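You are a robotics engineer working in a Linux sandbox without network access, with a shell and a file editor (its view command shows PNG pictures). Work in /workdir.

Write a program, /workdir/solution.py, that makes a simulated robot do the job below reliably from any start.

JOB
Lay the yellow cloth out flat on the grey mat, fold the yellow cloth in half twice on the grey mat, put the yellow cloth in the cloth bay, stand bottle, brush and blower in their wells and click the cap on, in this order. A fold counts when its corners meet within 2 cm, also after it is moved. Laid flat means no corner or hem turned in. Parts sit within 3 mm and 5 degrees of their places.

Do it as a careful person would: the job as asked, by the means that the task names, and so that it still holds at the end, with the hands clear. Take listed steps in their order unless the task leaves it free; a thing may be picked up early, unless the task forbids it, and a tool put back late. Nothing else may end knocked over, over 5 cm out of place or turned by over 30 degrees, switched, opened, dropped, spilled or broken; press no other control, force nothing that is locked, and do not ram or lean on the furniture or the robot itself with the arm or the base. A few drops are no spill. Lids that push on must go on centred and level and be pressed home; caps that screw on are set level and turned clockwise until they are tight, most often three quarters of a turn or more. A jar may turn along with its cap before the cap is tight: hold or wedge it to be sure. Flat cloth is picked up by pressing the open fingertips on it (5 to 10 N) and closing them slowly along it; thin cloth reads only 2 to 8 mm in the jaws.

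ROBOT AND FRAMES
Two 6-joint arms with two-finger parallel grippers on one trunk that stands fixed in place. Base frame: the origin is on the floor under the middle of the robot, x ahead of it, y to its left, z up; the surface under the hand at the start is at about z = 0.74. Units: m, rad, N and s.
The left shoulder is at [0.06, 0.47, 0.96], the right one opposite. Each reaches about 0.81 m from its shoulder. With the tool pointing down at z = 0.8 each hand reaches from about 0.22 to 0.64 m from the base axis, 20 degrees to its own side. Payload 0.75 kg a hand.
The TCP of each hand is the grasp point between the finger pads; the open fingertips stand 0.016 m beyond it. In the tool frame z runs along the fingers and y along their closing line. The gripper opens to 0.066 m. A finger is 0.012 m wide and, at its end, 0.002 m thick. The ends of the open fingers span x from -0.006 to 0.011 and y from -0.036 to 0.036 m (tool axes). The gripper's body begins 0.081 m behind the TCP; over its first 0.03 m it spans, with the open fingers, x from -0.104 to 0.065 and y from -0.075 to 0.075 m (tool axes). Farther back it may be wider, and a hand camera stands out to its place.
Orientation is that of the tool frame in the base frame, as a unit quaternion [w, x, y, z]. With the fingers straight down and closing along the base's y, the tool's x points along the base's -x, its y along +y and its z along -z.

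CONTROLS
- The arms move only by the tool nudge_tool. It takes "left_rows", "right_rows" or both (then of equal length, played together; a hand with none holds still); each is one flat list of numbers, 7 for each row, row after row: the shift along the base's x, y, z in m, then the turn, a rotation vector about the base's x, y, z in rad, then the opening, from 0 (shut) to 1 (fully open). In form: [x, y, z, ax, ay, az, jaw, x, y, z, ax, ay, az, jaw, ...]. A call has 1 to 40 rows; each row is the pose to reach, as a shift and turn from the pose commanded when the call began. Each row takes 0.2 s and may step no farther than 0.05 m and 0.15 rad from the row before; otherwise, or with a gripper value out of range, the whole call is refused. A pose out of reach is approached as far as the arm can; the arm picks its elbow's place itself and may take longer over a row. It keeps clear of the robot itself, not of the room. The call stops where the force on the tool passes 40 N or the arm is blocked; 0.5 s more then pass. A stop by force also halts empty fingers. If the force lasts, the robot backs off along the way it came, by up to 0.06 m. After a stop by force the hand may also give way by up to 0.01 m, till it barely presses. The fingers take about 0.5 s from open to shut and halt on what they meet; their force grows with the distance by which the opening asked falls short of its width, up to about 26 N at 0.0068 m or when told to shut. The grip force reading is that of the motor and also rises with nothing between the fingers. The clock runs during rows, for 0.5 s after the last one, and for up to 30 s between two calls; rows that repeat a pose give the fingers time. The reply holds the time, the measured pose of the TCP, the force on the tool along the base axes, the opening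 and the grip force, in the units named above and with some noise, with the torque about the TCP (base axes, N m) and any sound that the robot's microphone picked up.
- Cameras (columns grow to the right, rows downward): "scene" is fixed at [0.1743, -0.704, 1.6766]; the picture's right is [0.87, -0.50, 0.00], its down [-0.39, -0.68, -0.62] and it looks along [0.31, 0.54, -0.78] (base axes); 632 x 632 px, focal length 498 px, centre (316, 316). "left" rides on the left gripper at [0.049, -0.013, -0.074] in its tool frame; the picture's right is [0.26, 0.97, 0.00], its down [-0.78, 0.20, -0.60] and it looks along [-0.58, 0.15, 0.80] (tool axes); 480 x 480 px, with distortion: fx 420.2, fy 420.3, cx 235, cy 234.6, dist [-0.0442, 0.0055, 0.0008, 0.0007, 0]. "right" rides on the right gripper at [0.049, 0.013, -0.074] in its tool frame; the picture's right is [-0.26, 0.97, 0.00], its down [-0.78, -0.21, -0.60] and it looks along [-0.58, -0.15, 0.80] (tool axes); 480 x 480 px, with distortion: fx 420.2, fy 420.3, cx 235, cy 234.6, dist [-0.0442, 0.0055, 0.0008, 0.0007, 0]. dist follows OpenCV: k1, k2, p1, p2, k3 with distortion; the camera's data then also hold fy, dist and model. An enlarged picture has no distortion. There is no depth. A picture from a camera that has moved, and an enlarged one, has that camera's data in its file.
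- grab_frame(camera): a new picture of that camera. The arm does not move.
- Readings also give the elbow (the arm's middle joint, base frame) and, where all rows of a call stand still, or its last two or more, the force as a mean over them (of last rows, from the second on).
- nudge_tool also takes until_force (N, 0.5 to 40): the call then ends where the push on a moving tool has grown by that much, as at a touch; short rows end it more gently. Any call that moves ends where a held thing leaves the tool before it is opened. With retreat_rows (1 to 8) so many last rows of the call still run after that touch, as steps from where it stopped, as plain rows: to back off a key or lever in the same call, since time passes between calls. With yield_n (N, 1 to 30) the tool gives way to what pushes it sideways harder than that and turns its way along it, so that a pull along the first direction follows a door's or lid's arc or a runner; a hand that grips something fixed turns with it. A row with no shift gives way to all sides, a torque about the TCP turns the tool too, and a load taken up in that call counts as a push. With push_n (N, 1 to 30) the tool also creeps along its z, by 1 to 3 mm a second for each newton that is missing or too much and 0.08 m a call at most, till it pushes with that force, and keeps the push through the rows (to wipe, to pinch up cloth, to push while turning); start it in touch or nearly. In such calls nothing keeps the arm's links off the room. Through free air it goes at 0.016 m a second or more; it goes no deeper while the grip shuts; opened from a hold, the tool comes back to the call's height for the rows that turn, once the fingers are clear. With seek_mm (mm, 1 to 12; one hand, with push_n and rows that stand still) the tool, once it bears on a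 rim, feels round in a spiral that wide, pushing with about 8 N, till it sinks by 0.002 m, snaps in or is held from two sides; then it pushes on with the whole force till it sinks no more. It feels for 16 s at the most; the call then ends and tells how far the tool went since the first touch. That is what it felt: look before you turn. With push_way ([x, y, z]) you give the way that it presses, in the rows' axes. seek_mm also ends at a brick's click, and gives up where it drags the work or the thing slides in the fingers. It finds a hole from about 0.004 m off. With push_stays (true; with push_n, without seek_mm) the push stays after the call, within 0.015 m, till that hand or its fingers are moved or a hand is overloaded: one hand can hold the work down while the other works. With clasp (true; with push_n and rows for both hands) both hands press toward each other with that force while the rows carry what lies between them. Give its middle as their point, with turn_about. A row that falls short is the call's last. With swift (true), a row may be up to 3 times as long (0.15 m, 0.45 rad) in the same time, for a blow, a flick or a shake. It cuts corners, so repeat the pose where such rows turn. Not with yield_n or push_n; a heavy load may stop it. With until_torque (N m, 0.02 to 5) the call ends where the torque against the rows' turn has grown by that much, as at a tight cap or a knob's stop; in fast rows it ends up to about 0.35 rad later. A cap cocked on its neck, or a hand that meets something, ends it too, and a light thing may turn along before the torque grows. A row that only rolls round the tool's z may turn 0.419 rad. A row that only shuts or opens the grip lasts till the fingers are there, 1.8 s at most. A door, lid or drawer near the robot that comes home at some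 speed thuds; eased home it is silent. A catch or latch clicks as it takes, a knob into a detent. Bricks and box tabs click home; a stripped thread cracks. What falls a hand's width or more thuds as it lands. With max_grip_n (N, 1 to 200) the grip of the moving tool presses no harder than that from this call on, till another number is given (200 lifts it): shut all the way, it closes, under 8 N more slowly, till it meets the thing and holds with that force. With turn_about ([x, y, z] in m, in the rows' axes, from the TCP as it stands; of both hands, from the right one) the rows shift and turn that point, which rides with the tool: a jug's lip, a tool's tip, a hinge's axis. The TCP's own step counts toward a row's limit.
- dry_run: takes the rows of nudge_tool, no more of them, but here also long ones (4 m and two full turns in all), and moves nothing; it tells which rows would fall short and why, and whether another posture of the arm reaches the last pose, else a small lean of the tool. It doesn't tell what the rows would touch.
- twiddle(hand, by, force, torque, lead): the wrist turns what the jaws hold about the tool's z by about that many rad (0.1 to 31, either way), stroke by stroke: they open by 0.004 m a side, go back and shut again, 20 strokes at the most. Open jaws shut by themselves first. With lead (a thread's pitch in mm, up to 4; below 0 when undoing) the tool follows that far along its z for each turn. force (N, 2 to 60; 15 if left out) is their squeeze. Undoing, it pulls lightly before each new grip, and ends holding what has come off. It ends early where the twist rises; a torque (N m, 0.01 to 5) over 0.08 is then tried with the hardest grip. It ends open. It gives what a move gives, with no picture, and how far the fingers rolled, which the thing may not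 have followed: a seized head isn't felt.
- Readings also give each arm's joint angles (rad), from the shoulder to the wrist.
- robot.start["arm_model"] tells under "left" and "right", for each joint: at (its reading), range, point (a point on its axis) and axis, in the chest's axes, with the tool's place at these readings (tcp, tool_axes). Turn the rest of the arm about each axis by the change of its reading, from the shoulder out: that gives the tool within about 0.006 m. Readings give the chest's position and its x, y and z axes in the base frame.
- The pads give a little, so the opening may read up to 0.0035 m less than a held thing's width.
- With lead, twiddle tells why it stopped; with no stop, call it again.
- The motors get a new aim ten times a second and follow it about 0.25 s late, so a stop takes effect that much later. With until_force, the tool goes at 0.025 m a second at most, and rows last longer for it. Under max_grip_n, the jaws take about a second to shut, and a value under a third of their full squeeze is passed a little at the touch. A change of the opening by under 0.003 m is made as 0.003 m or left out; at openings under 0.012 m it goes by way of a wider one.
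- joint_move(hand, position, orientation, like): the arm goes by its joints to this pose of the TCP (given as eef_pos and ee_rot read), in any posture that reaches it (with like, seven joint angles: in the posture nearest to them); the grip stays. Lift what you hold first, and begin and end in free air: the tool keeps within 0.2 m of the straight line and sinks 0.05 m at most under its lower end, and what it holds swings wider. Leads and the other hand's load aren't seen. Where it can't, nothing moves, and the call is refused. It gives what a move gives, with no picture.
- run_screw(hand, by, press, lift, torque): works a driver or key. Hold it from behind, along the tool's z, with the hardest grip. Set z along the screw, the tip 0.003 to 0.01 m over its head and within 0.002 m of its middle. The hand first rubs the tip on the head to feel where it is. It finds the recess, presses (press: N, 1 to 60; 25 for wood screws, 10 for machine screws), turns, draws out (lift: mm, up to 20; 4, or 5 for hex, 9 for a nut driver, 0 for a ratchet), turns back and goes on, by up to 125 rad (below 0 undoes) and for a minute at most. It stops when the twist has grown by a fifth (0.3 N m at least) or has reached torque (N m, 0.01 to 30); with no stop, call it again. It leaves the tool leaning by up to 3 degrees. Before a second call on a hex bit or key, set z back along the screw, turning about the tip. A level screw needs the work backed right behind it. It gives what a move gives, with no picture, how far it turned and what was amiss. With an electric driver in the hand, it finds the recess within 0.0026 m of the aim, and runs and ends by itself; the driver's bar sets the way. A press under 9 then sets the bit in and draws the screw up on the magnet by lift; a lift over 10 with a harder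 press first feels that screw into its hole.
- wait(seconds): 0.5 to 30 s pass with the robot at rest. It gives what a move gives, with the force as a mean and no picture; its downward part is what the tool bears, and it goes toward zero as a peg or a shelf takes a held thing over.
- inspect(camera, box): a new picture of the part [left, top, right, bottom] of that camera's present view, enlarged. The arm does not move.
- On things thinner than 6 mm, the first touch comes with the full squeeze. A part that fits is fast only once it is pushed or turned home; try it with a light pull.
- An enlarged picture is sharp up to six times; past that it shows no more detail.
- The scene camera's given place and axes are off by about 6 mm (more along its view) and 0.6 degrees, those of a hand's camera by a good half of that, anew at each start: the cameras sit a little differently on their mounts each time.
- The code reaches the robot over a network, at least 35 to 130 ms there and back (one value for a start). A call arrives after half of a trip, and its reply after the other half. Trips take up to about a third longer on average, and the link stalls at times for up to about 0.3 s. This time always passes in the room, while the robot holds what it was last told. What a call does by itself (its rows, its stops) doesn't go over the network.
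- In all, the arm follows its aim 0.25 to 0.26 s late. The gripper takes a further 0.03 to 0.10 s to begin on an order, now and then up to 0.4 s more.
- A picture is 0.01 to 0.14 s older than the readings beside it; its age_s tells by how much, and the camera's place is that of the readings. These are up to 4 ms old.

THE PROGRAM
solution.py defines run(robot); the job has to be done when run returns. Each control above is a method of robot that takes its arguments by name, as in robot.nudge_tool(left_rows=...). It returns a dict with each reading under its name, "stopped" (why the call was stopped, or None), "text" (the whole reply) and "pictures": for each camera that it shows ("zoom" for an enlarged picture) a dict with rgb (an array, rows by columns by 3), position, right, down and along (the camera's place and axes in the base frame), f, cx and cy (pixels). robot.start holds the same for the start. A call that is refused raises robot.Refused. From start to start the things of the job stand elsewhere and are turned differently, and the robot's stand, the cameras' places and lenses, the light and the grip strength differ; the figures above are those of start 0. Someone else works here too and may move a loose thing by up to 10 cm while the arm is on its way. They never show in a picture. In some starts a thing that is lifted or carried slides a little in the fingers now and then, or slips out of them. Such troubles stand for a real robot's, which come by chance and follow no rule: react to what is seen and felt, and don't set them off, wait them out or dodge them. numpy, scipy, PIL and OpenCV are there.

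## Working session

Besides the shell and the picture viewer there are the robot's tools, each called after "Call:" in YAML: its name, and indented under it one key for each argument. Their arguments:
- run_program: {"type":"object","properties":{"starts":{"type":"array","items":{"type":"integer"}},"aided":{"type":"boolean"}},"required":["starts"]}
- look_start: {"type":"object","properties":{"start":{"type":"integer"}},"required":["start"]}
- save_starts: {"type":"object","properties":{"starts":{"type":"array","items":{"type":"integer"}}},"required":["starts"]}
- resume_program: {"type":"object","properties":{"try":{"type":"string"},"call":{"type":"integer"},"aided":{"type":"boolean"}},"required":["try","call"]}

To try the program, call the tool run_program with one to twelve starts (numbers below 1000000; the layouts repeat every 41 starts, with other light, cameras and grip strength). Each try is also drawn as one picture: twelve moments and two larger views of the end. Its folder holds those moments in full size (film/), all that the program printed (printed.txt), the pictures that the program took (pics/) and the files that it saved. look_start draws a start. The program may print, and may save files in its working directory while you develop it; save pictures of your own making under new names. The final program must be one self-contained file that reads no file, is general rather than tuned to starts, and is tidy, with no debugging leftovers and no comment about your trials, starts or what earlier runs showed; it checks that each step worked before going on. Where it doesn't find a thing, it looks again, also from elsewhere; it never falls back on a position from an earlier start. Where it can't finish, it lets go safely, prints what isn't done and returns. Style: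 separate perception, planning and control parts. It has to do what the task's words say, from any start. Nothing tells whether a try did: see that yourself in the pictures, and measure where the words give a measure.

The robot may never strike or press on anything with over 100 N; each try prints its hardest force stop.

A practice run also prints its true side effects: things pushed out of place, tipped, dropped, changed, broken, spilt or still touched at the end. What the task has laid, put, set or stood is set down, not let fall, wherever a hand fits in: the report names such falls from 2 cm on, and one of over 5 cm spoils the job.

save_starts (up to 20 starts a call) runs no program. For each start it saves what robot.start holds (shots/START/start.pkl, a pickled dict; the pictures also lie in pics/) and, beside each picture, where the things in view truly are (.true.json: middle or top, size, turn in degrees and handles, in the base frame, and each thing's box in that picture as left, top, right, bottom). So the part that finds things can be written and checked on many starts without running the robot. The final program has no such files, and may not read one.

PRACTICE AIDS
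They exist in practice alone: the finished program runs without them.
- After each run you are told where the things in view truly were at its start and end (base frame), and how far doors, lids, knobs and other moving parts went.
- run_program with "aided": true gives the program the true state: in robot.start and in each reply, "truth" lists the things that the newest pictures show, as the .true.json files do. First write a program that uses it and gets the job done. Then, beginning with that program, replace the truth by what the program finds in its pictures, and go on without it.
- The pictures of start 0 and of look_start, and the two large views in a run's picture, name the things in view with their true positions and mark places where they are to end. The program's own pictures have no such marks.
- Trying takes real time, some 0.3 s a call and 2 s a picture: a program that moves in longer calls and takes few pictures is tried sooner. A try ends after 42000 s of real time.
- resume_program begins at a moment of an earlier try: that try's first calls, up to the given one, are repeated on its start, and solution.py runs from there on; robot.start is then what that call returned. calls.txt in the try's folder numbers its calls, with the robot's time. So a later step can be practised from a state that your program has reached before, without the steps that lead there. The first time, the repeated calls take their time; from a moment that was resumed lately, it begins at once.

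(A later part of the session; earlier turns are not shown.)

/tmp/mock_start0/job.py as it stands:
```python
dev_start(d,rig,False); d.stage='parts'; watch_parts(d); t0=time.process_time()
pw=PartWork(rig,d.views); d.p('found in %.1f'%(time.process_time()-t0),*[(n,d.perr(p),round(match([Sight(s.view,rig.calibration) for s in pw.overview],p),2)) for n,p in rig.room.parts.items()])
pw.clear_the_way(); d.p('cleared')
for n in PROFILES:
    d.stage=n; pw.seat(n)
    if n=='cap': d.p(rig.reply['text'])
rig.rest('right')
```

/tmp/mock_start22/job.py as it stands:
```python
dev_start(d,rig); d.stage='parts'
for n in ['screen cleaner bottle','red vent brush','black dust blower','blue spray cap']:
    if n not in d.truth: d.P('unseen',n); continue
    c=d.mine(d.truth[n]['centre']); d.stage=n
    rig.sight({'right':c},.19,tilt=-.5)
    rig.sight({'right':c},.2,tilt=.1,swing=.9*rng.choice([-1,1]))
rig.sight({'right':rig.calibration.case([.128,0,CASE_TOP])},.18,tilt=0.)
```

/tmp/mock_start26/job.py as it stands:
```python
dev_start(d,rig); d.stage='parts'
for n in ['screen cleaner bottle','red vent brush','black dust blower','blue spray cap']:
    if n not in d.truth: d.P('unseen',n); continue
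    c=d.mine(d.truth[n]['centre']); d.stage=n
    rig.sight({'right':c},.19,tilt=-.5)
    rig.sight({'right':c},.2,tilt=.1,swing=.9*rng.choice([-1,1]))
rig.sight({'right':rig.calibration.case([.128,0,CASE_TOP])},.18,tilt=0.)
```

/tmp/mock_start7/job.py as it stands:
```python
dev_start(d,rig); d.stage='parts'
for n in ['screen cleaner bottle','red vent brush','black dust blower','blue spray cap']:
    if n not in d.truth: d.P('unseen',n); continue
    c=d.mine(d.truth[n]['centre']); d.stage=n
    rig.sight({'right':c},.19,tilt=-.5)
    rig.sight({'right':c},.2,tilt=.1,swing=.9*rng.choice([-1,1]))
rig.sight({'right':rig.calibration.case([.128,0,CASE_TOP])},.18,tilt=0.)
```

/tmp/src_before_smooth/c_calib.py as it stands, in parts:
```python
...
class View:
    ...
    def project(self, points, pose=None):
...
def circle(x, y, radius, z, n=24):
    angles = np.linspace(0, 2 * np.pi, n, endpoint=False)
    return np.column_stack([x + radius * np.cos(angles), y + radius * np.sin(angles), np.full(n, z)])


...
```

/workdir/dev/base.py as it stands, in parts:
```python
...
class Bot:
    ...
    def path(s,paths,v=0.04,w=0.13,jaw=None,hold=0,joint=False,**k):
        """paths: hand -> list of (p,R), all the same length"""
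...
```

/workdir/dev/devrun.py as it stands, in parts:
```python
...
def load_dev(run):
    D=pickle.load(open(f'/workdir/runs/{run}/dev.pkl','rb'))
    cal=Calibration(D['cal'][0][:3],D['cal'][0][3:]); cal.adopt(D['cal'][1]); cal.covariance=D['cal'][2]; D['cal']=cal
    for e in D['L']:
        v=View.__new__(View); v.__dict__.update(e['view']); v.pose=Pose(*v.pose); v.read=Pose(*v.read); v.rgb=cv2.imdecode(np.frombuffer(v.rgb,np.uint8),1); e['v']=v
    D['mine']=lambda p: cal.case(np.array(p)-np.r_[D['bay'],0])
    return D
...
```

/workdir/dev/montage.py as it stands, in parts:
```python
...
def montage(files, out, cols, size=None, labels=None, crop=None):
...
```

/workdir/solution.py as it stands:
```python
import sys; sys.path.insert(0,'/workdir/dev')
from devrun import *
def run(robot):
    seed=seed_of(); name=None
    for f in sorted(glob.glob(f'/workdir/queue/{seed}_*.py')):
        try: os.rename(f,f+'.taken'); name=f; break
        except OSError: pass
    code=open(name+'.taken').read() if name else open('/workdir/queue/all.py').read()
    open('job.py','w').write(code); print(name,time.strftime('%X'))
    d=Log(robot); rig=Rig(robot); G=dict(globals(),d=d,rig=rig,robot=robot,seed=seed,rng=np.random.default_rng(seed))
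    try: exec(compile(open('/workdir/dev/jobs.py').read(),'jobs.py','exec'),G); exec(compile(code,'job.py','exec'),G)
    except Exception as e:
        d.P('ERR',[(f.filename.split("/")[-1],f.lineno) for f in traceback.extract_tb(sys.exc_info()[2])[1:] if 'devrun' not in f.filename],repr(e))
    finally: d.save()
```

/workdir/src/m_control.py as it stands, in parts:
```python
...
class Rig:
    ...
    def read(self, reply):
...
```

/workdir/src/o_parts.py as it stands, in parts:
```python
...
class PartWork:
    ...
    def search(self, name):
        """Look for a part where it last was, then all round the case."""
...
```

```bash
cd /workdir; for n in 011 012 013 014 015 016 017 018; do r=$(ls -d runs/${n}_* | head -1); echo "=== $r"; grep -v "^import\|^from" $r/solution.py | cut -c1-200 | tail -12 | head -9; cut -c1-170 $r/printed.txt | tail -4; done 2>&1 | head -120
```

```text
=== runs/011_start2
        F=cal.mat([-.03,.02,TABLE])
        def hold(h,x,z,half,t=.3): return holdp(rig,h,[x,F[1]+S[h]*half,TABLE+z],-S[h]*np.pi/4,t)
        rig.follow({h:wend(rig,h,[rig.tool(h).shifted(.07*UP),hold(h,F[0],.34,.11).shifted(np.array([0,-.025,0]))]) for h in G}); d.p(r3(gap(rig)))
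        for k in range(4):
            rig.grip({'left':0},10,push_n=3,push_way=[0,1,0]); d.p('gap',r3(gap(rig)),rig.force,r3(rig.tip('left')),r3(rig.tip('right')))
        d.zoom('taut'); d.p(rig.opening,r3(d.cloth()[0])); half=gap(rig)/2-.003
        x1=F[0]+.14; x0=F[0]-.135
        rig.glide({h:[hold(h,x1,.32,half),hold(h,x1-.06,.24,half),hold(h,x0+.05,.06,half,.2),hold(h,x0,.008,half,.1)] for h in G},.14)
        d.zoom('laid'); d.p(r3(d.cloth()[0]),d.cloth()[1],r3(gap(rig)),r3(rig.tip('left')),r3(rig.tip('right')))
[61] {'left': 0.0023, 'right': 0.0016} [[435, -241, 1061], [424, -218, 812], [458, 77, 813], [429, 52, 1075]]
[66] [[317, -242, 758], [544, -245, 747], [560, 67, 743], [311, 45, 763]] 0.68 265 [327, 36, 749] [329, -229, 752]
[72] [[318, -241, 741], [544, -245, 747], [561, 67, 743], [312, 65, 748]] 0.76 [460, -97, 740]
real 316
=== runs/012_start2
        d.zoom(tag); C=d.cloth()[0]; d.p(tag,'edges',r3(norm(C-np.roll(C,-1,0))),r3(C),rig.opening)
    try:
        d.start(2); cal=rig.calibration; G=HANDS
        F=cal.mat([-.03,.02,TABLE])
        def hold(h,x,z,half,t=.3): return holdp(rig,h,[x,F[1]+S[h]*half,TABLE+z],-S[h]*np.pi/4,t)
        rig.follow({h:wend(rig,h,[rig.tool(h).shifted(.07*UP),hold(h,F[0]-.06,.37,.13,.6)]) for h in G}); d.p(r3(gap(rig))); rep('up')
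        rig.wait(2); rep('waited')
        z=np.zeros(3)
        for a in (.06,):
[53] waited edges [234, 294, 266, 285] [[378, -236, 1084], [349, -227, 852], [406, 62, 834], [372, 49, 1097]] {'left': 0.0023, 'right': 0.0016}
[56] bounce edges [242, 297, 263, 290] [[379, -241, 1084], [364, -224, 843], [386, 72, 843], [368, 48, 1104]] {'left': 0.0023, 'right': 0.0016}
[59] sway edges [249, 309, 272, 289] [[374, -237, 1094], [488, -237, 873], [503, 72, 875], [366, 52, 1109]] {'left': 0.0023, 'right': 0.0016}
real 137
=== runs/013_start2
        for h,inset in (('left',.011),('right',.023)):
            u=heading(S[h]*np.pi/4); g=at_height(C[K[h]]-inset*u,TABLE); G[h]=(g,tilted(rig,h,g,-S[h]*np.pi/4,.1).r)
        pinch2(d,G,jaw=.45,look=True,rows=4)
        rig.glide({h:[rig.tool(h).shifted(.05*UP)] for h in G}); [d.look(h,'up') for h in G]; d.p([in_tool(d,h,K[h]) for h in G],rig.opening,r3(gap(rig)))
        half=gap(rig)/2-.002
        def hold(h,x,z): return tilted(rig,h,[x,F[1]+S[h]*half,TABLE+z],-S[h]*(np.pi/4+.5*min(1,z/.25)),.3)
        x0=F[0]-.17; x1=F[0]+.135
        rig.glide({h:[hold(h,x0+.12,.25),hold(h,x0,.32)] for h in G},.15); rep('hang')
        rig.glide({h:[hold(h,x0+a*(x1-x0),.006+b*.275) for a,b in lay_curve()] for h in G},.12); rep('laid')
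[89] hang edges [274, 288, 303, 311] [[249, -286, 783], [298, -246, 1050], [292, 42, 1060], [261, 24, 759]] 0.14 {'left': 0.0012, 'right': 0.002}
[94] laid edges [290, 290, 305, 314] [[313, -284, 741], [601, -245, 742], [596, 45, 747], [291, 29, 744]] 0.97 {'left': 0.0012, 'right': 0.002}
[103] [[314, -284, 741], [618, -252, 743], [599, 52, 752], [291, 29, 744]] 0.98 [460, -97, 740]
real 186
=== runs/014_start2
        for t in np.linspace(0,1,11)[1:]:
            for h in G:
                e,f,df,u2=E[h]; p=G[h][0]+t*(e-G[h][0])+UP*(.006+.125*np.sin(np.pi*t)**.9)-[0,S[h]*.003*np.sin(np.pi*t),0]
                T=tilted(rig,h,p,f+df*t**2,.1*(1-t))
                if h=='right': T=at_tip(p,lean(T.r,-u2,.55*t*t))
                P[h].append(T)
        rig.glide({h:P[h][:5] for h in G},.12); [d.look(h,'mid') for h in G]; d.p([in_tool(d,h,K[h]) for h in G],rig.opening)
        rig.glide({h:P[h][5:] for h in G},.1); rig.settle({h:P[h][-1] for h in G},.002,2); rep('down'); d.p([r3(rig.tip(h)-E[h][0]) for h in G])
        rig.grip({h:.25 for h in G}); [d.look(h,'open') for h in G]
    ~~~~~~~~~^^^^^^^^^^^^^^^^^^^^^^^^^^^^
  File "/workdir/src/m_control.py", line 120, in glide
    raise Failed("a pose is out of reach")
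lib.Failed: a pose is out of reach
=== runs/015_start2
        rig.glide({h:[rig.tool(h).shifted(.015*E[h][1]+.012*UP),rig.tool(h).shifted(.02*E[h][1]+.06*UP)] for h in G},.08)
        rig.travel({h:d.vp(h,cen-[.07,-.08*S[h],0],0,-.3,0,.36) for h in G},jaws={h:1 for h in G}); [d.look(h,'fold1') for h in G]; C,o=d.cloth(); d.p(r3(C),o,'miss',r3(C[1]-C[0]),r3(C[2]-C[3]))
        # fold 2
        h='right'; rig.travel({'left':park(rig,'left')})
        A=at_height((C[2]+C[3])/2,TABLE); B=at_height((C[0]+C[1])/2,TABLE); ey=unit(A-B); ex=np.cross(ey,UP); f=bearing(ex)
        g=A+.07*ex-.012*ey; pinch4(d,{h:(g,tilted(rig,h,g,f,.1).r)},jaw=.5,look=True); rep('pinched2'); C,o=d.cloth(); B=at_height((C[0]+C[1])/2,TABLE)
        e=B+.07*ex+.006*ey; g=rig.tip(h)
        P=[hold(rig,h,g+t*(e-g)+UP*(.012*t+.12*np.sin(np.pi*t)**.9),f,.1*(1-t)*ex) for t in np.linspace(0,1,11)[1:]]
        rig.glide({h:P[:5]},.12); rep('mid2'); rig.glide({h:P[5:]},.1); rig.settle({h:P[-1]},.002,2); rep('down2')
[155] mid2 [[334, -241, 741], [399, -107, 751], [285, 75, 741], [314, 63, 741]] 0.49
[159] down2 [[334, -241, 741], [399, -107, 751], [285, 75, 741], [314, 63, 741]] 0.49
[164] [[334, -241, 741], [399, -107, 751], [285, 75, 741], [314, 63, 741]] 0.49 miss [[0, 0, 0], [66, 133, 10], [-49, 316, 0], [-20, 304, 0]]
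real 281
=== runs/016_start2
        rig.grip({h:.35 for h in G},3); [d.look(h,'open') for h in G]; d.p('open',r3(d.cloth()[0]))
        rig.glide({h:[rig.tool(h).shifted(.003*E[h][1]+.02*UP),rig.tool(h).shifted(.003*E[h][1]+.06*UP)] for h in G},.06);[d.look(h,'up') for h in G]
        rig.travel({h:d.vp(h,cen-[.07,-.08*S[h],0],0,-.3,0,.36) for h in G},jaws={h:1 for h in G}); [d.look(h,'fold1') for h in G]; C,o=d.cloth(); d.p(r3(C),o,'miss',r3(C[1]-C[0]),r3(C[2]-C[3]))
        # fold 2
        h='right'; rig.travel({'left':park(rig,'left')})
        A=at_height((C[2]+C[3])/2,TABLE); B=at_height((C[0]+C[1])/2,TABLE); ey=unit(A-B); ex=np.cross(ey,UP); f=bearing(ex)
        g=A+.07*ex-.024*ey; R=tilted(rig,h,g,f,.1).r; pinch4(d,{h:(g,R)},jaw=.45,look=True); rep('pinched2',0); C,o=d.cloth(); B=at_height((C[0]+C[1])/2,TABLE)
        P=arc(rig,h,B+.07*ex+.03*ey+.009*UP,f,f,.115,lean_of(R))
        rig.glide({h:P[:5]},.12); rep('mid2'); d.look(h,'mid2'); rig.glide({h:P[5:]},.1); rig.settle({h:P[-1]},.002,2); rep('down2')
[151] mid2 [[312, -269, 743], [355, -248, 753], [362, -75, 868], [324, -86, 838]] 0.26
[155] down2 [[312, -269, 743], [356, -248, 753], [385, -193, 784], [336, -204, 781]] 0.21
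[161] [[314, -268, 743], [357, -246, 753], [376, -185, 788], [329, -194, 771]] 0.21 miss [[0, 0, 0], [43, 21, 10], [63, 82, 45], [16, 74, 28]]
real 467
=== runs/017_start2
        rig.glide({h:[rig.tool(h).shifted(-.03*rig.tool(h).r[:,2]-.01*X),rig.tool(h).shifted(-.03*rig.tool(h).r[:,2]+.05*UP)] for h in G},.06)
        rig.travel({h:d.vp(h,mid+[.07,.06*S[h],0],0,-.3,0,.36) for h in G},jaws={h:1 for h in G}); [d.look(h,'fold1') for h in G]; C,o=d.cloth(); d.p(r3(C),o,'miss',r3(C[1]-C[0]),r3(C[2]-C[3]))
        # fold 2
        h='right'; rig.travel({'left':park(rig,'left')})
        A=at_height((C[2]+C[3])/2,TABLE); B=at_height((C[0]+C[1])/2,TABLE); ey=unit(A-B); ex=np.cross(ey,UP); f=bearing(ex)
        g=(A+B)/2-.065*ex; R=tilted(rig,h,g,f,.1).r; pinch4(d,{h:(g,R)},jaw=.8,n=8,look=True); rep('pinched2',0)
        rig.glide({h:[hold2(rig,h,at_height(rig.tip(h),TABLE+.08),f)[0]]},.1); rep('half'); rig.glide({h:[hold2(rig,h,at_height(rig.tip(h),TABLE+.17),f)[0]]},.1); rep('up2')
        P=lay(rig,h,cal.mat([.02,-.12,TABLE+.01]),-Y,0,.135,.17,.45*Y)
        rig.glide({h:P[:1]},.1); rig.wait(1.); rig.glide({h:P[1:]},.1); rep('down2')
[152] up2 [[546, -114, 762], [570, -113, 787], [565, -94, 766], [546, -107, 763]] 0.1
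[158] down2 [[561, -93, 741], [579, -127, 743], [573, -84, 746], [560, -90, 742]] 0.24
[164] [[561, -92, 741], [579, -127, 743], [573, -84, 746], [560, -90, 742]] 0.25 miss [[0, 0, 0], [18, -35, 2], [12, 8, 5], [-1, 2, 1]]
real 545
=== runs/018_start2
                g=(C[K[h]]+C[N[h]])/2-S[h]*.012*ey+off*ex; G[h]=(g,tilted(rig,h,g,bearing(-S[h]*ey),.1).r)
            if n==0: rig.travel({h:rig.arm(h).joints(at_tip(g+.03*UP,R)) for h,(g,R) in G.items()},jaws={h:jaw for h in G})
            else: rig.glide({h:[at_tip(g+.025*UP,R)] for h,(g,R) in G.items()},.1,jaws={h:jaw for h in G})
            rig.glide({h:[at_tip(g+.003*UP,R)] for h,(g,R) in G.items()},.05)
            o=dict(push_n=push,push_way=[0,0,-1])
            rig.grip({h:jaw for h in G},3,**o); f=[float(rig.force[h][2]) for h in G]
            def ramp(a,b,rows,**o): rig.send({h:[(np.array([0,0,1e-4*(k%2)]),np.zeros(3),a+(b-a)*min(1,(k+1)/rows)) for k in range(rows+1)] for h in G},**o)
            ramp(jaw,0,rows,**(o if keep else {})); [d.look(h,'shut%d'%n) for h in G]; D=d.cloth()[0]
            d.p((jaw,push,rows,keep),f,'L',r3((D-C)[[3,2]]@ex),'R',r3((D-C)[[0,1]]@ex),list(rig.opening.values()),[r3((rig.tip(h)-G[h][0])@ex) for h in G])
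[180]   after L [1, 5] R [11, 5] [264, 304, 291, 313]
[187] (0.35, 3, 6, 0) [4.51, 4.48] L [8, 0] R [1, 0] [0.0, 0.0] [4, 1]
[196]   after L [0, 0] R [-9, 0] [273, 304, 291, 312]
real 937
```

```bash
cd /workdir; ls runs/067_*/dev.pkl runs/066_*/dev.pkl runs/062_*/dev.pkl runs/052_*/dev.pkl runs/051_*/dev.pkl | tr '\n' ' '; cat dev/f2pics.py dev/tops.py
```

```text
runs/051_start18/dev.pkl runs/051_start19/dev.pkl runs/051_start20/dev.pkl runs/051_start22/dev.pkl runs/051_start24/dev.pkl runs/051_start26/dev.pkl runs/051_start28/dev.pkl runs/051_start29/dev.pkl runs/051_start30/dev.pkl runs/051_start31/dev.pkl runs/051_start32/dev.pkl runs/051_start34/dev.pkl runs/052_start17/dev.pkl runs/052_start22/dev.pkl runs/052_start3/dev.pkl runs/062_start111/dev.pkl runs/062_start119/dev.pkl runs/062_start121/dev.pkl runs/062_start82/dev.pkl runs/066_start102/dev.pkl runs/066_start111/dev.pkl runs/066_start130/dev.pkl runs/066_start131/dev.pkl runs/066_start132/dev.pkl runs/066_start133/dev.pkl runs/066_start134/dev.pkl runs/066_start84/dev.pkl runs/067_start144/dev.pkl runs/067_start157/dev.pkl import sys,re; sys.path.insert(0,'/workdir/dev')
from devrun import *
T=[]
for r in sys.argv[2:]:
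    run=r.replace('_','_start'); D=load_dev(run); log=open(f'/workdir/runs/{run}/log.txt').read()
    n=int(re.search(r"\[(\d+) \d+\] late far",log)[1]); m=int(re.search(r"\[(\d+) \d+\] out far",log)[1])
    for e in D['L']:
        if n-1<=e['n']<=m:
            im=e['v'].rgb.copy(); K=D['mine'](e['truth']['yellow cloth']['own_corners'])
            for p in e['v'].project(K): 
                if np.isfinite(p).all() and np.abs(p).max()<2000: cv2.circle(im,tuple(int(x) for x in p),5,(255,0,0),1)
            T.append((im,f"{r} {e['n']} {e['v'].camera}"))
montage([t[0] for t in T],sys.argv[1],4,440,[t[1] for t in T])
"""python tops.py out cols size RUN:from:to ... : top views of each outline, with true corners"""
import sys; sys.path.insert(0,'/workdir/dev')
from devrun import *
T=[];N=[]
for a in sys.argv[4:]:
    run,lo,hi=a.split(':')[:3]; D=load_dev(run.replace('_','_start')); cal=D['cal']
    for ev in [e for e in D['events'] if e['kind']=='outline']:
        L=[e for e in D['L'] if e['n']<=ev['n'] and e['v'].camera!='scene']; t=L[-1]['clock']
        if not float(lo)<=t<=float(hi): continue
        L=[e for e in L if e['clock']>t-6][-4:]
        c=ev['centre']; g=at_height(c[:2]+np.stack(np.meshgrid(np.linspace(.21,-.21,420),np.linspace(.21,-.21,420),indexing='ij'),-1),TABLE+.003)
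        im=np.zeros((420,420,3),np.float32); 
        for e in L[::-1] if 'r' in a.split(':')[3:] else L:
            v=e['v']; px=v.project(g); clear=top_view(v,g,cal.arm)[1]; im[clear]=sample(v.rgb.astype(np.float32),px)[clear]
        y=im[(im[...,0]>1.5*im[...,2])].mean(0) if 1 else 0
        m=(im[...,0]>1.5*im[...,2]); im[m]=np.clip((im[m]-y)*2.2+y*.85,0,255)
        im=im.astype(np.uint8)
        for k,p in enumerate(ev['C']):
            q=(int(210-(p[1]-c[1])*1000),int(210-(p[0]-c[0])*1000)); cv2.circle(im,q,4,(255,0,0),1); cv2.putText(im,str(k),(q[0]+6,q[1]-4),0,.5,(255,0,0),1)
        T.append(im); N.append(f'{run} {t:.0f}')
montage(T,sys.argv[1],int(sys.argv[2]),int(sys.argv[3]),N); print(len(T))
```

```bash
cd /workdir; grep -lE "F2 max" runs/*/log.txt | while read f; do d=$(dirname $f); [ -f $d/dev.pkl ] && echo -n "$(basename $d) "; done; echo; cd dev; python - <<'EOF'
from devrun import *
for run in ('062_start111','062_start119','062_start121','062_start82'):
    D=load_dev(run); print(run,[(e['stage'],round(e['clock']),e['v'].camera[0],e['v'].size if hasattr(e['v'],'size') else 0, round(e['v'].focal[0])) for e in D['L'] if e['stage'] not in('start','spread')][:50])
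EOF
```

```text
052_start3 053_start73 062_start111 062_start119 062_start121 
062_start111 [('f1', 304, 'l', array([480, 480]), 420), ('f1', 304, 'r', array([480, 480]), 420), ('f1', 321, 's', array([632, 632]), 1304), ('f1', 334, 'l', array([480, 480]), 420), ('f1', 334, 'r', array([480, 480]), 420), ('f1', 336, 'r', array([480, 480]), 420), ('f2', 343, 'r', array([480, 480]), 420), ('f2', 360, 'l', array([480, 480]), 420), ('f2', 363, 'l', array([480, 480]), 420), ('f2', 368, 'r', array([480, 480]), 420), ('f2', 383, 'l', array([480, 480]), 420), ('f2', 383, 'r', array([480, 480]), 420), ('f2', 388, 'l', array([480, 480]), 420), ('f2', 397, 'l', array([480, 480]), 420), ('f2', 403, 'r', array([480, 480]), 420), ('f2', 411, 'l', array([480, 480]), 420), ('f2', 411, 'r', array([480, 480]), 420), ('f2', 411, 's', array([632, 632]), 3098), ('f2', 411, 'l', array([480, 480]), 2491), ('f2', 411, 'r', array([480, 480]), 2518), ('st', 416, 'r', array([480, 480]), 420), ('st', 430, 'r', array([480, 480]), 420), ('st', 432, 'r', array([480, 480]), 420), ('st', 446, 'r', array([480, 480]), 420), ('st', 448, 'r', array([480, 480]), 420), ('st', 450, 'r', array([480, 480]), 420), ('st', 452, 'r', array([480, 480]), 420), ('st', 452, 's', array([632, 632]), 3430), ('parts', 455, 'r', array([480, 480]), 420), ('parts', 457, 'r', array([480, 480]), 420), ('parts', 463, 'r', array([480, 480]), 420), ('parts', 469, 'r', array([480, 480]), 420), ('parts', 470, 'r', array([480, 480]), 420), ('parts', 477, 'r', array([480, 480]), 420), ('parts', 483, 'r', array([480, 480]), 420), ('parts', 486, 'r', array([480, 480]), 420), ('parts', 488, 'r', array([480, 480]), 420), ('parts', 495, 'r', array([480, 480]), 420), ('parts', 501, 'r', array([480, 480]), 420), ('parts', 502, 'r', array([480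, 480]), 420), ('parts', 509, 'r', array([480, 480]), 420), ('parts', 515, 'r', array([480, 480]), 420), ('parts', 518, 'r', array([480, 480]), 420), ('parts', 520, 'r', array([480, 480]), 420), ('parts', 527, 'r', array([480, 480]), 420), ('parts', 533, 'r', array([480, 480]), 420), ('parts', 534, 'r', array([480, 480]), 420), ('parts', 541, 'r', array([480, 480]), 420), ('parts', 548, 'r', array([480, 480]), 420), ('parts', 555, 'r', array([480, 480]), 420)]
062_start119 [('f1', 266, 'l', array([480, 480]), 420), ('f1', 266, 'r', array([480, 480]), 420), ('f1', 287, 's', array([632, 632]), 1366), ('f1', 299, 'l', array([480, 480]), 420), ('f1', 299, 'r', array([480, 480]), 420), ('f1', 302, 'r', array([480, 480]), 420), ('f2', 309, 'r', array([480, 480]), 420), ('f2', 325, 'l', array([480, 480]), 420), ('f2', 329, 'l', array([480, 480]), 420), ('f2', 334, 'r', array([480, 480]), 420), ('f2', 350, 'l', array([480, 480]), 420), ('f2', 350, 'r', array([480, 480]), 420), ('f2', 354, 'l', array([480, 480]), 420), ('f2', 363, 'l', array([480, 480]), 420), ('f2', 370, 'r', array([480, 480]), 420), ('f2', 378, 'l', array([480, 480]), 420), ('f2', 378, 'r', array([480, 480]), 420), ('f2', 378, 's', array([632, 632]), 3106), ('f2', 378, 'l', array([480, 480]), 2483), ('f2', 378, 'r', array([480, 480]), 2515), ('st', 383, 'r', array([480, 480]), 420), ('st', 398, 'r', array([480, 480]), 420), ('st', 400, 'r', array([480, 480]), 420), ('st', 413, 'r', array([480, 480]), 420), ('st', 415, 'r', array([480, 480]), 420), ('st', 417, 'r', array([480, 480]), 420), ('st', 420, 'r', array([480, 480]), 420), ('st', 420, 's', array([632, 632]), 3071), ('parts', 422, 'r', array([480, 480]), 420), ('parts', 425, 'r', array([480, 480]), 420), ('parts', 431, 'r', array([480, 480]), 420), ('parts',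 437, 'r', array([480, 480]), 420), ('parts', 439, 'r', array([480, 480]), 420), ('parts', 446, 'r', array([480, 480]), 420), ('parts', 452, 'r', array([480, 480]), 420), ('parts', 455, 'r', array([480, 480]), 420), ('parts', 458, 'r', array([480, 480]), 420), ('parts', 464, 'r', array([480, 480]), 420), ('parts', 469, 'r', array([480, 480]), 420), ('parts', 471, 'r', array([480, 480]), 420), ('parts', 478, 'r', array([480, 480]), 420), ('parts', 484, 'r', array([480, 480]), 420), ('parts', 487, 'r', array([480, 480]), 420), ('parts', 489, 'r', array([480, 480]), 420), ('parts', 496, 'r', array([480, 480]), 420), ('parts', 502, 'r', array([480, 480]), 420), ('parts', 503, 'r', array([480, 480]), 420), ('parts', 510, 'r', array([480, 480]), 420), ('parts', 516, 'r', array([480, 480]), 420), ('parts', 519, 'r', array([480, 480]), 420)]
062_start121 [('f1', 305, 'l', array([480, 480]), 420), ('f1', 305, 'r', array([480, 480]), 420), ('f1', 327, 's', array([632, 632]), 1375), ('f1', 340, 'l', array([480, 480]), 420), ('f1', 340, 'r', array([480, 480]), 420), ('f1', 342, 'r', array([480, 480]), 420), ('f2', 349, 'r', array([480, 480]), 420), ('f2', 364, 'l', array([480, 480]), 420), ('f2', 368, 'l', array([480, 480]), 420), ('f2', 372, 'r', array([480, 480]), 420), ('f2', 383, 'r', array([480, 480]), 420), ('f2', 394, 'r', array([480, 480]), 420), ('f2', 410, 'l', array([480, 480]), 420), ('f2', 410, 'r', array([480, 480]), 420), ('f2', 415, 'l', array([480, 480]), 420), ('f2', 424, 'l', array([480, 480]), 420), ('f2', 430, 'r', array([480, 480]), 420), ('f2', 439, 'l', array([480, 480]), 420), ('f2', 439, 'r', array([480, 480]), 420), ('f2', 439, 's', array([632, 632]), 3139), ('f2', 439, 'l', array([480, 480]), 2481), ('f2', 439, 'r', array([480, 480]), 2518), ('st', 444, 'r',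 array([480, 480]), 420), ('st', 458, 'r', array([480, 480]), 420), ('st', 472, 'r', array([480, 480]), 420), ('st', 475, 'r', array([480, 480]), 420), ('st', 488, 'r', array([480, 480]), 420), ('st', 490, 'r', array([480, 480]), 420), ('st', 492, 'r', array([480, 480]), 420), ('st', 518, 's', array([632, 632]), 1174)]
062_start82 []
```

```bash
cd /workdir/dev; cat > vv.py <<'EOF'
"""python vv.py out cols size RUN:clock:cam[:k] ... pictures with true corners marked"""
import sys; sys.path.insert(0,'/workdir/dev')
from devrun import *
T=[];N=[];C={}
for a in sys.argv[4:]:
    run,t,cam=a.split(':')[:3]; k=int((a.split(':')+['0'])[3]); D=C.setdefault(run,None) or load_dev(run.replace('_','_start')); C[run]=D
    e=[e for e in D['L'] if round(e['clock'])==int(t) and e['v'].camera[0]==cam][k]; im=e['v'].rgb.copy()
    for j,p in enumerate(e['v'].project(D['mine'](e['truth']['yellow cloth']['own_corners']))):
        if np.isfinite(p).all() and np.abs(p).max()<2000: cv2.circle(im,tuple(int(x) for x in p),4,(255,0,0),1)
    T.append(im); N.append(a)
montage(T,sys.argv[1],int(sys.argv[2]),int(sys.argv[3]),N)
EOF
python vv.py /tmp/a.png 4 460 062_111:334:l 062_111:343:r 062_111:360:l 062_111:383:l 062_111:411:l 062_111:411:l:1 062_111:411:r:1 062_111:411:s 062_119:378:l:1 062_119:378:r:1 062_121:439:l:1 062_121:439:r:1
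```

```text
(no output)
```

View /tmp/a.png

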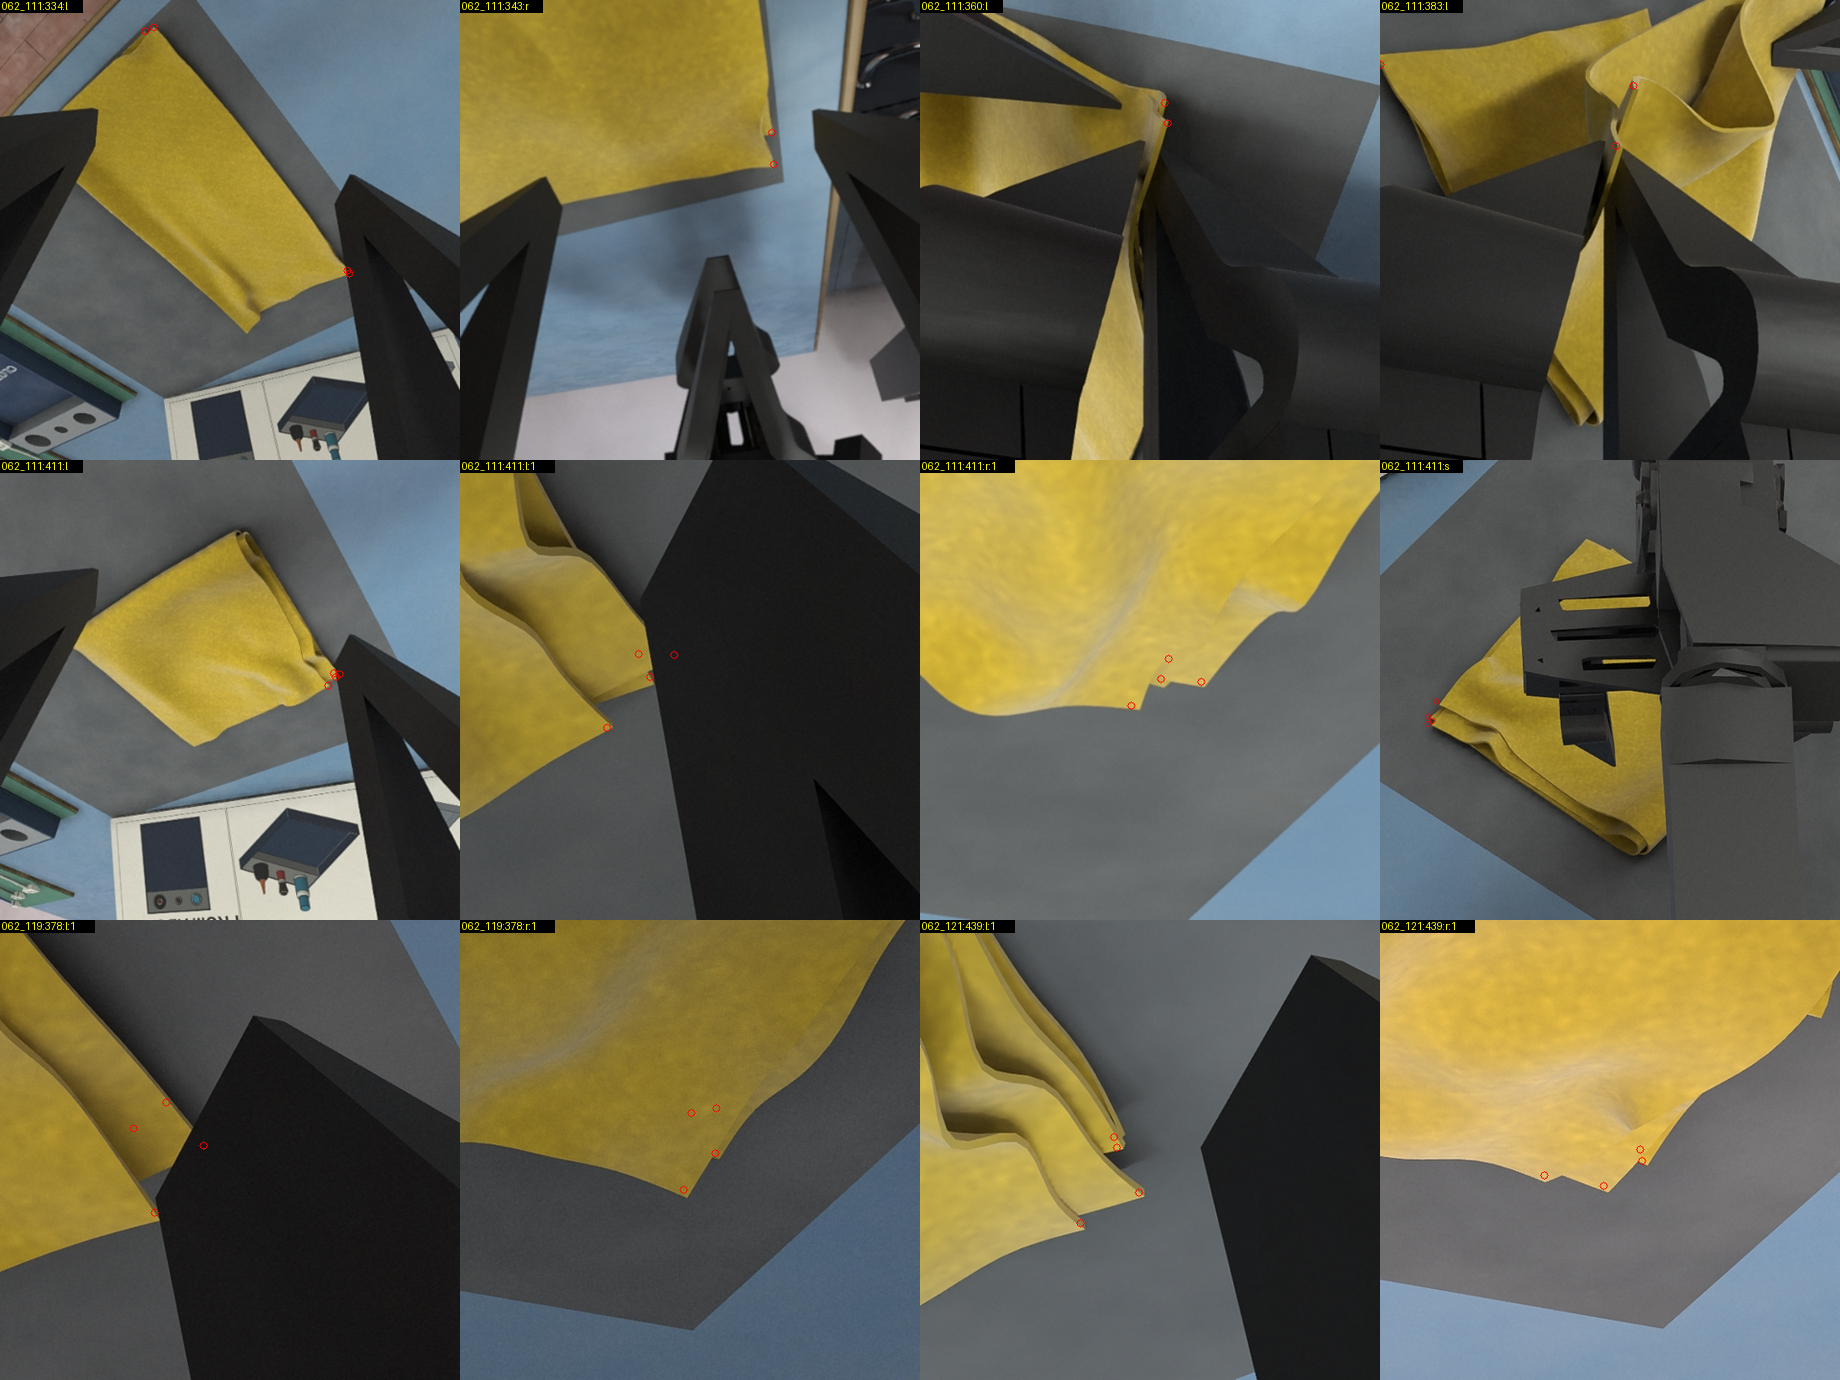

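```bash
cd /workdir/dev; cat > f1stage.py <<'EOF'
import re,glob,ast,sys,numpy as np
norm=np.linalg.norm
def parse(l):
    m=re.search(r"(\{.*\})? ?\((\[\[.*\]\]), [\d.]+\)",l); H=ast.literal_eval(m[1]) if m[1] else None
    return H,np.array(ast.literal_eval(m[2]),float)
for pat in sys.argv[1:]:
  for f in sorted(glob.glob(f'/workdir/runs/{pat}_*/log.txt')):
    L=open(f).read().split('\n')
    for i,l in enumerate(L):
        if 'FLAT after' not in l: continue
        S={}
        for m in L[i+1:i+14]:
            k=m.split('] ',1)[-1].split(' ')[0]
            if k in('pinched','hang','carried','released'): S[k if k!='carried' or 'hang' not in S else 'laid']=parse(m)
            if 'FAILED' in m or k=='released': break
        if 'laid' not in S or 'released' not in S: continue
        H,C=S['pinched']; out=f.split('/')[-2].replace('_start','_')+' t%4s z%-14s'%(l.split()[4],re.search(r' z (\[.*?\])',l)[1].replace(' ',''))
        for h in 'lr':
            T=np.array(H[h][2]); k=np.argsort(np.abs(C[:,1]-T[1]))[:2]; k=k[np.argsort(C[k,0])]  # near(bottom), far(top)
            a=norm(C[k]-T,axis=1); Hh,Ch=S['hang']; Th=np.array(Hh[h][2]); b=Th[2]-Ch[k,2]; yy=Ch[k,1]-Th[1]
            Hl,Cl=S['laid']; c=Cl[k,1]-Hl[h][2][1]; Cr=S['released'][1]; e=Cr[k[1]]-Cr[k[0]]
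            out+=' |%s pin %3.0f %3.0f hang %3.0f %3.0f y%3.0f %3.0f laid %3.0f %3.0f end %3.0f %3.0f'%(h,*a,*b,*yy,*c,e[0],e[1])
        print(out)
EOF
python f1stage.py 062 067 073
```

```text
062_102 t 198 z[5,18,10,6]    |l pin 143 142 hang 146 144 y  0  16 laid 116 121 end  -4   6 |r pin 143 137 hang 134 132 y -7  16 laid 120 131 end -14  12
062_111 t 198 z[1,3,10,7]     |l pin 143 144 hang 146 145 y -7  17 laid 109 118 end   2   9 |r pin 139 145 hang 136 131 y  4  13 laid 117 118 end   3   1
062_119 t 193 z[5,2,1,8]      |l pin 144 144 hang 147 147 y-10  12 laid 115 122 end  -1   7 |r pin 141 143 hang 137 129 y 11  17 laid 117 113 end  -1  -4
062_121 t 231 z[1,7,5,4]      |l pin 142 145 hang 148 146 y -6  16 laid 117 119 end  -1   3 |r pin 141 143 hang 137 132 y  7  16 laid 119 119 end   2   0
062_83 t 193 z[7,1,1,5]      |l pin 144 138 hang 147 143 y  5  12 laid 112 116 end   1   4 |r pin 143 141 hang 142 134 y  4   9 laid 123 119 end  -3  -3
062_84 t 247 z[6,8,15,4]     |l pin 143 141 hang 147 144 y -5  24 laid 118 120 end   4   2 |r pin 143 143 hang 141 131 y -7  12 laid 124 119 end  -2  -4
062_85 t 192 z[1,9,1,7]      |l pin 142 143 hang 145 145 y -5  12 laid 120 126 end  -1   6 |r pin 130 142 hang 127 131 y  3  13 laid 108 118 end   9  10
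062_88 t 178 z[3,1,1,9]      |l pin 144 143 hang 147 144 y -2  14 laid 128 130 end   2   2 |r pin 144 142 hang 137 129 y  8  13 laid 141 140 end   1  -1
062_91 t 238 z[1,1,4,4]      |l pin 143 143 hang 145 145 y -2  17 laid 124 131 end   6   6 |r pin 140 142 hang 141 131 y -3  12 laid 119 117 end   2  -1
067_125 t 155 z[3,9,12,6]     |l pin 142 143 hang 146 146 y -4  15 laid 109 119 end   0  10 |r pin 139 143 hang 136 133 y -9  10 laid 117 116 end   1  -1
067_127 t 193 z[1,5,7,7]      |l pin 144 142 hang 147 145 y-11  11 laid 117 119 end  -4   3 |r pin 144 142 hang 136 131 y -9   7 laid 115 117 end  -3   3
067_135 t 241 z[1,5,6,3]      |l pin 145 143 hang 147 146 y -8  14 laid 119 121 end  -3   2 |r pin 143 145 hang 141 135 y -3  14 laid 119 118 end  -2   1
067_137 t 164 z[10,1,1,5]     |l pin 144 141 hang 147 146 y -1   8 laid 113 122 end  -4   9 |r pin 137 144 hang 134 133 y-23 -21 laid 105 113 end  -5   9
067_142 t 169 z[5,7,1,6]      |l pin 145 144 hang 147 148 y-12   3 laid 111 121 end   3  10 |r pin 141 142 hang 137 131 y-23  10 laid 123 119 end   3  -5
067_147 t 222 z[1,8,9,4]      |l pin 145 141 hang 147 145 y-11  12 laid 112 119 end   0   7 |r pin 142 144 hang 142 134 y -9  14 laid 139 138 end  -3  -2
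067_148 t 265 z[1,7,3,5]      |l pin 145 143 hang 148 146 y-14  11 laid 111 119 end   1   8 |r pin 142 142 hang 140 132 y -9   6 laid 120 118 end   0  -1
067_160 t 203 z[1,1,1,6]      |l pin 145 144 hang 146 148 y  3  10 laid 116 126 end  -2  10 |r pin 142 147 hang 140 140 y  3  10 laid 120 122 end  -3   5
073_167 t 264 z[1,7,1,1]      |l pin 137 140 hang 148 150 y  7   6 laid 119 140 end   8  22 |r pin 142 144 hang 138 130 y  5  15 laid 119 114 end   7  -5
073_171 t 503 z[2,8,15,1]     |l pin 144 136 hang 144 140 y-13  21 laid 124 132 end   1   8 |r pin 144 139 hang 139 131 y-13   6 laid 123 132 end  -4   8
073_173 t 461 z[11,6,16,3]    |l pin 145 125 hang 148 131 y  7  28 laid 136 122 end   8 -16 |r pin 133 142 hang 132 133 y -4  16 laid 110 118 end  17   9
073_176 t 438 z[4,1,13,6]     |l pin 145 117 hang 143 118 y-12  16 laid 116  92 end -15 -25 |r pin 112 146 hang 121 127 y -9  -5 laid  93 109 end -19  17
073_178 t 191 z[1,7,3,6]      |l pin 146 143 hang 148 147 y -7  17 laid 111 119 end  -4   8 |r pin 141 144 hang 135 127 y 10  22 laid 119 117 end  -2  -2
073_179 t 239 z[1,6,3,6]      |l pin 144 143 hang 149 149 y -7   8 laid 119 123 end  -1   4 |r pin 143 143 hang 140 134 y  4  14 laid 124 123 end  -3   0
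073_181 t 642 z[1,3,6,1]      |l pin 145 139 hang 143 144 y -6  -6 laid  94 112 end -47  17 |r pin 130 136 hang 116 153 y  0   3 laid  94 135 end -17  46
073_184 t 280 z[4,3,1,4]      |l pin 144 143 hang 147 148 y -7   4 laid 113 121 end  -5   8 |r pin 139 150 hang 134 140 y  4  14 laid 121 142 end  -8  22
073_188 t 183 z[1,4,10,8]     |l pin 146 139 hang 146 143 y -6  16 laid 120 127 end   2   7 |r pin 135 141 hang 125 128 y -8  -1 laid 111 126 end   3  15
073_190 t 184 z[1,7,15,6]     |l pin 143 134 hang 143 129 y  5  22 laid 111 106 end   1  -4 |r pin 146 142 hang 142 133 y-32  17 laid 123 124 end  -2   0
073_190 t 257 z[8,5,1,4]      |l pin 145 143 hang 146 147 y  3   8 laid 118 132 end  -9  14 |r pin 129 141 hang 128 137 y-47 -27 laid 109 130 end  -5  22
073_195 t 216 z[1,1,1,8]      |l pin 144 126 hang 139 135 y  1   8 laid  89  94 end   2   5 |r pin 140 143 hang 135 132 y 18  19 laid 117 115 end   5  -3
073_198 t 458 z[6,1,5,13]     |l pin 142 143 hang 143 145 y-17   6 laid 109 122 end -19  13 |r pin 126 147 hang 124 146 y-29  19 laid  69 139 end -22  71
```

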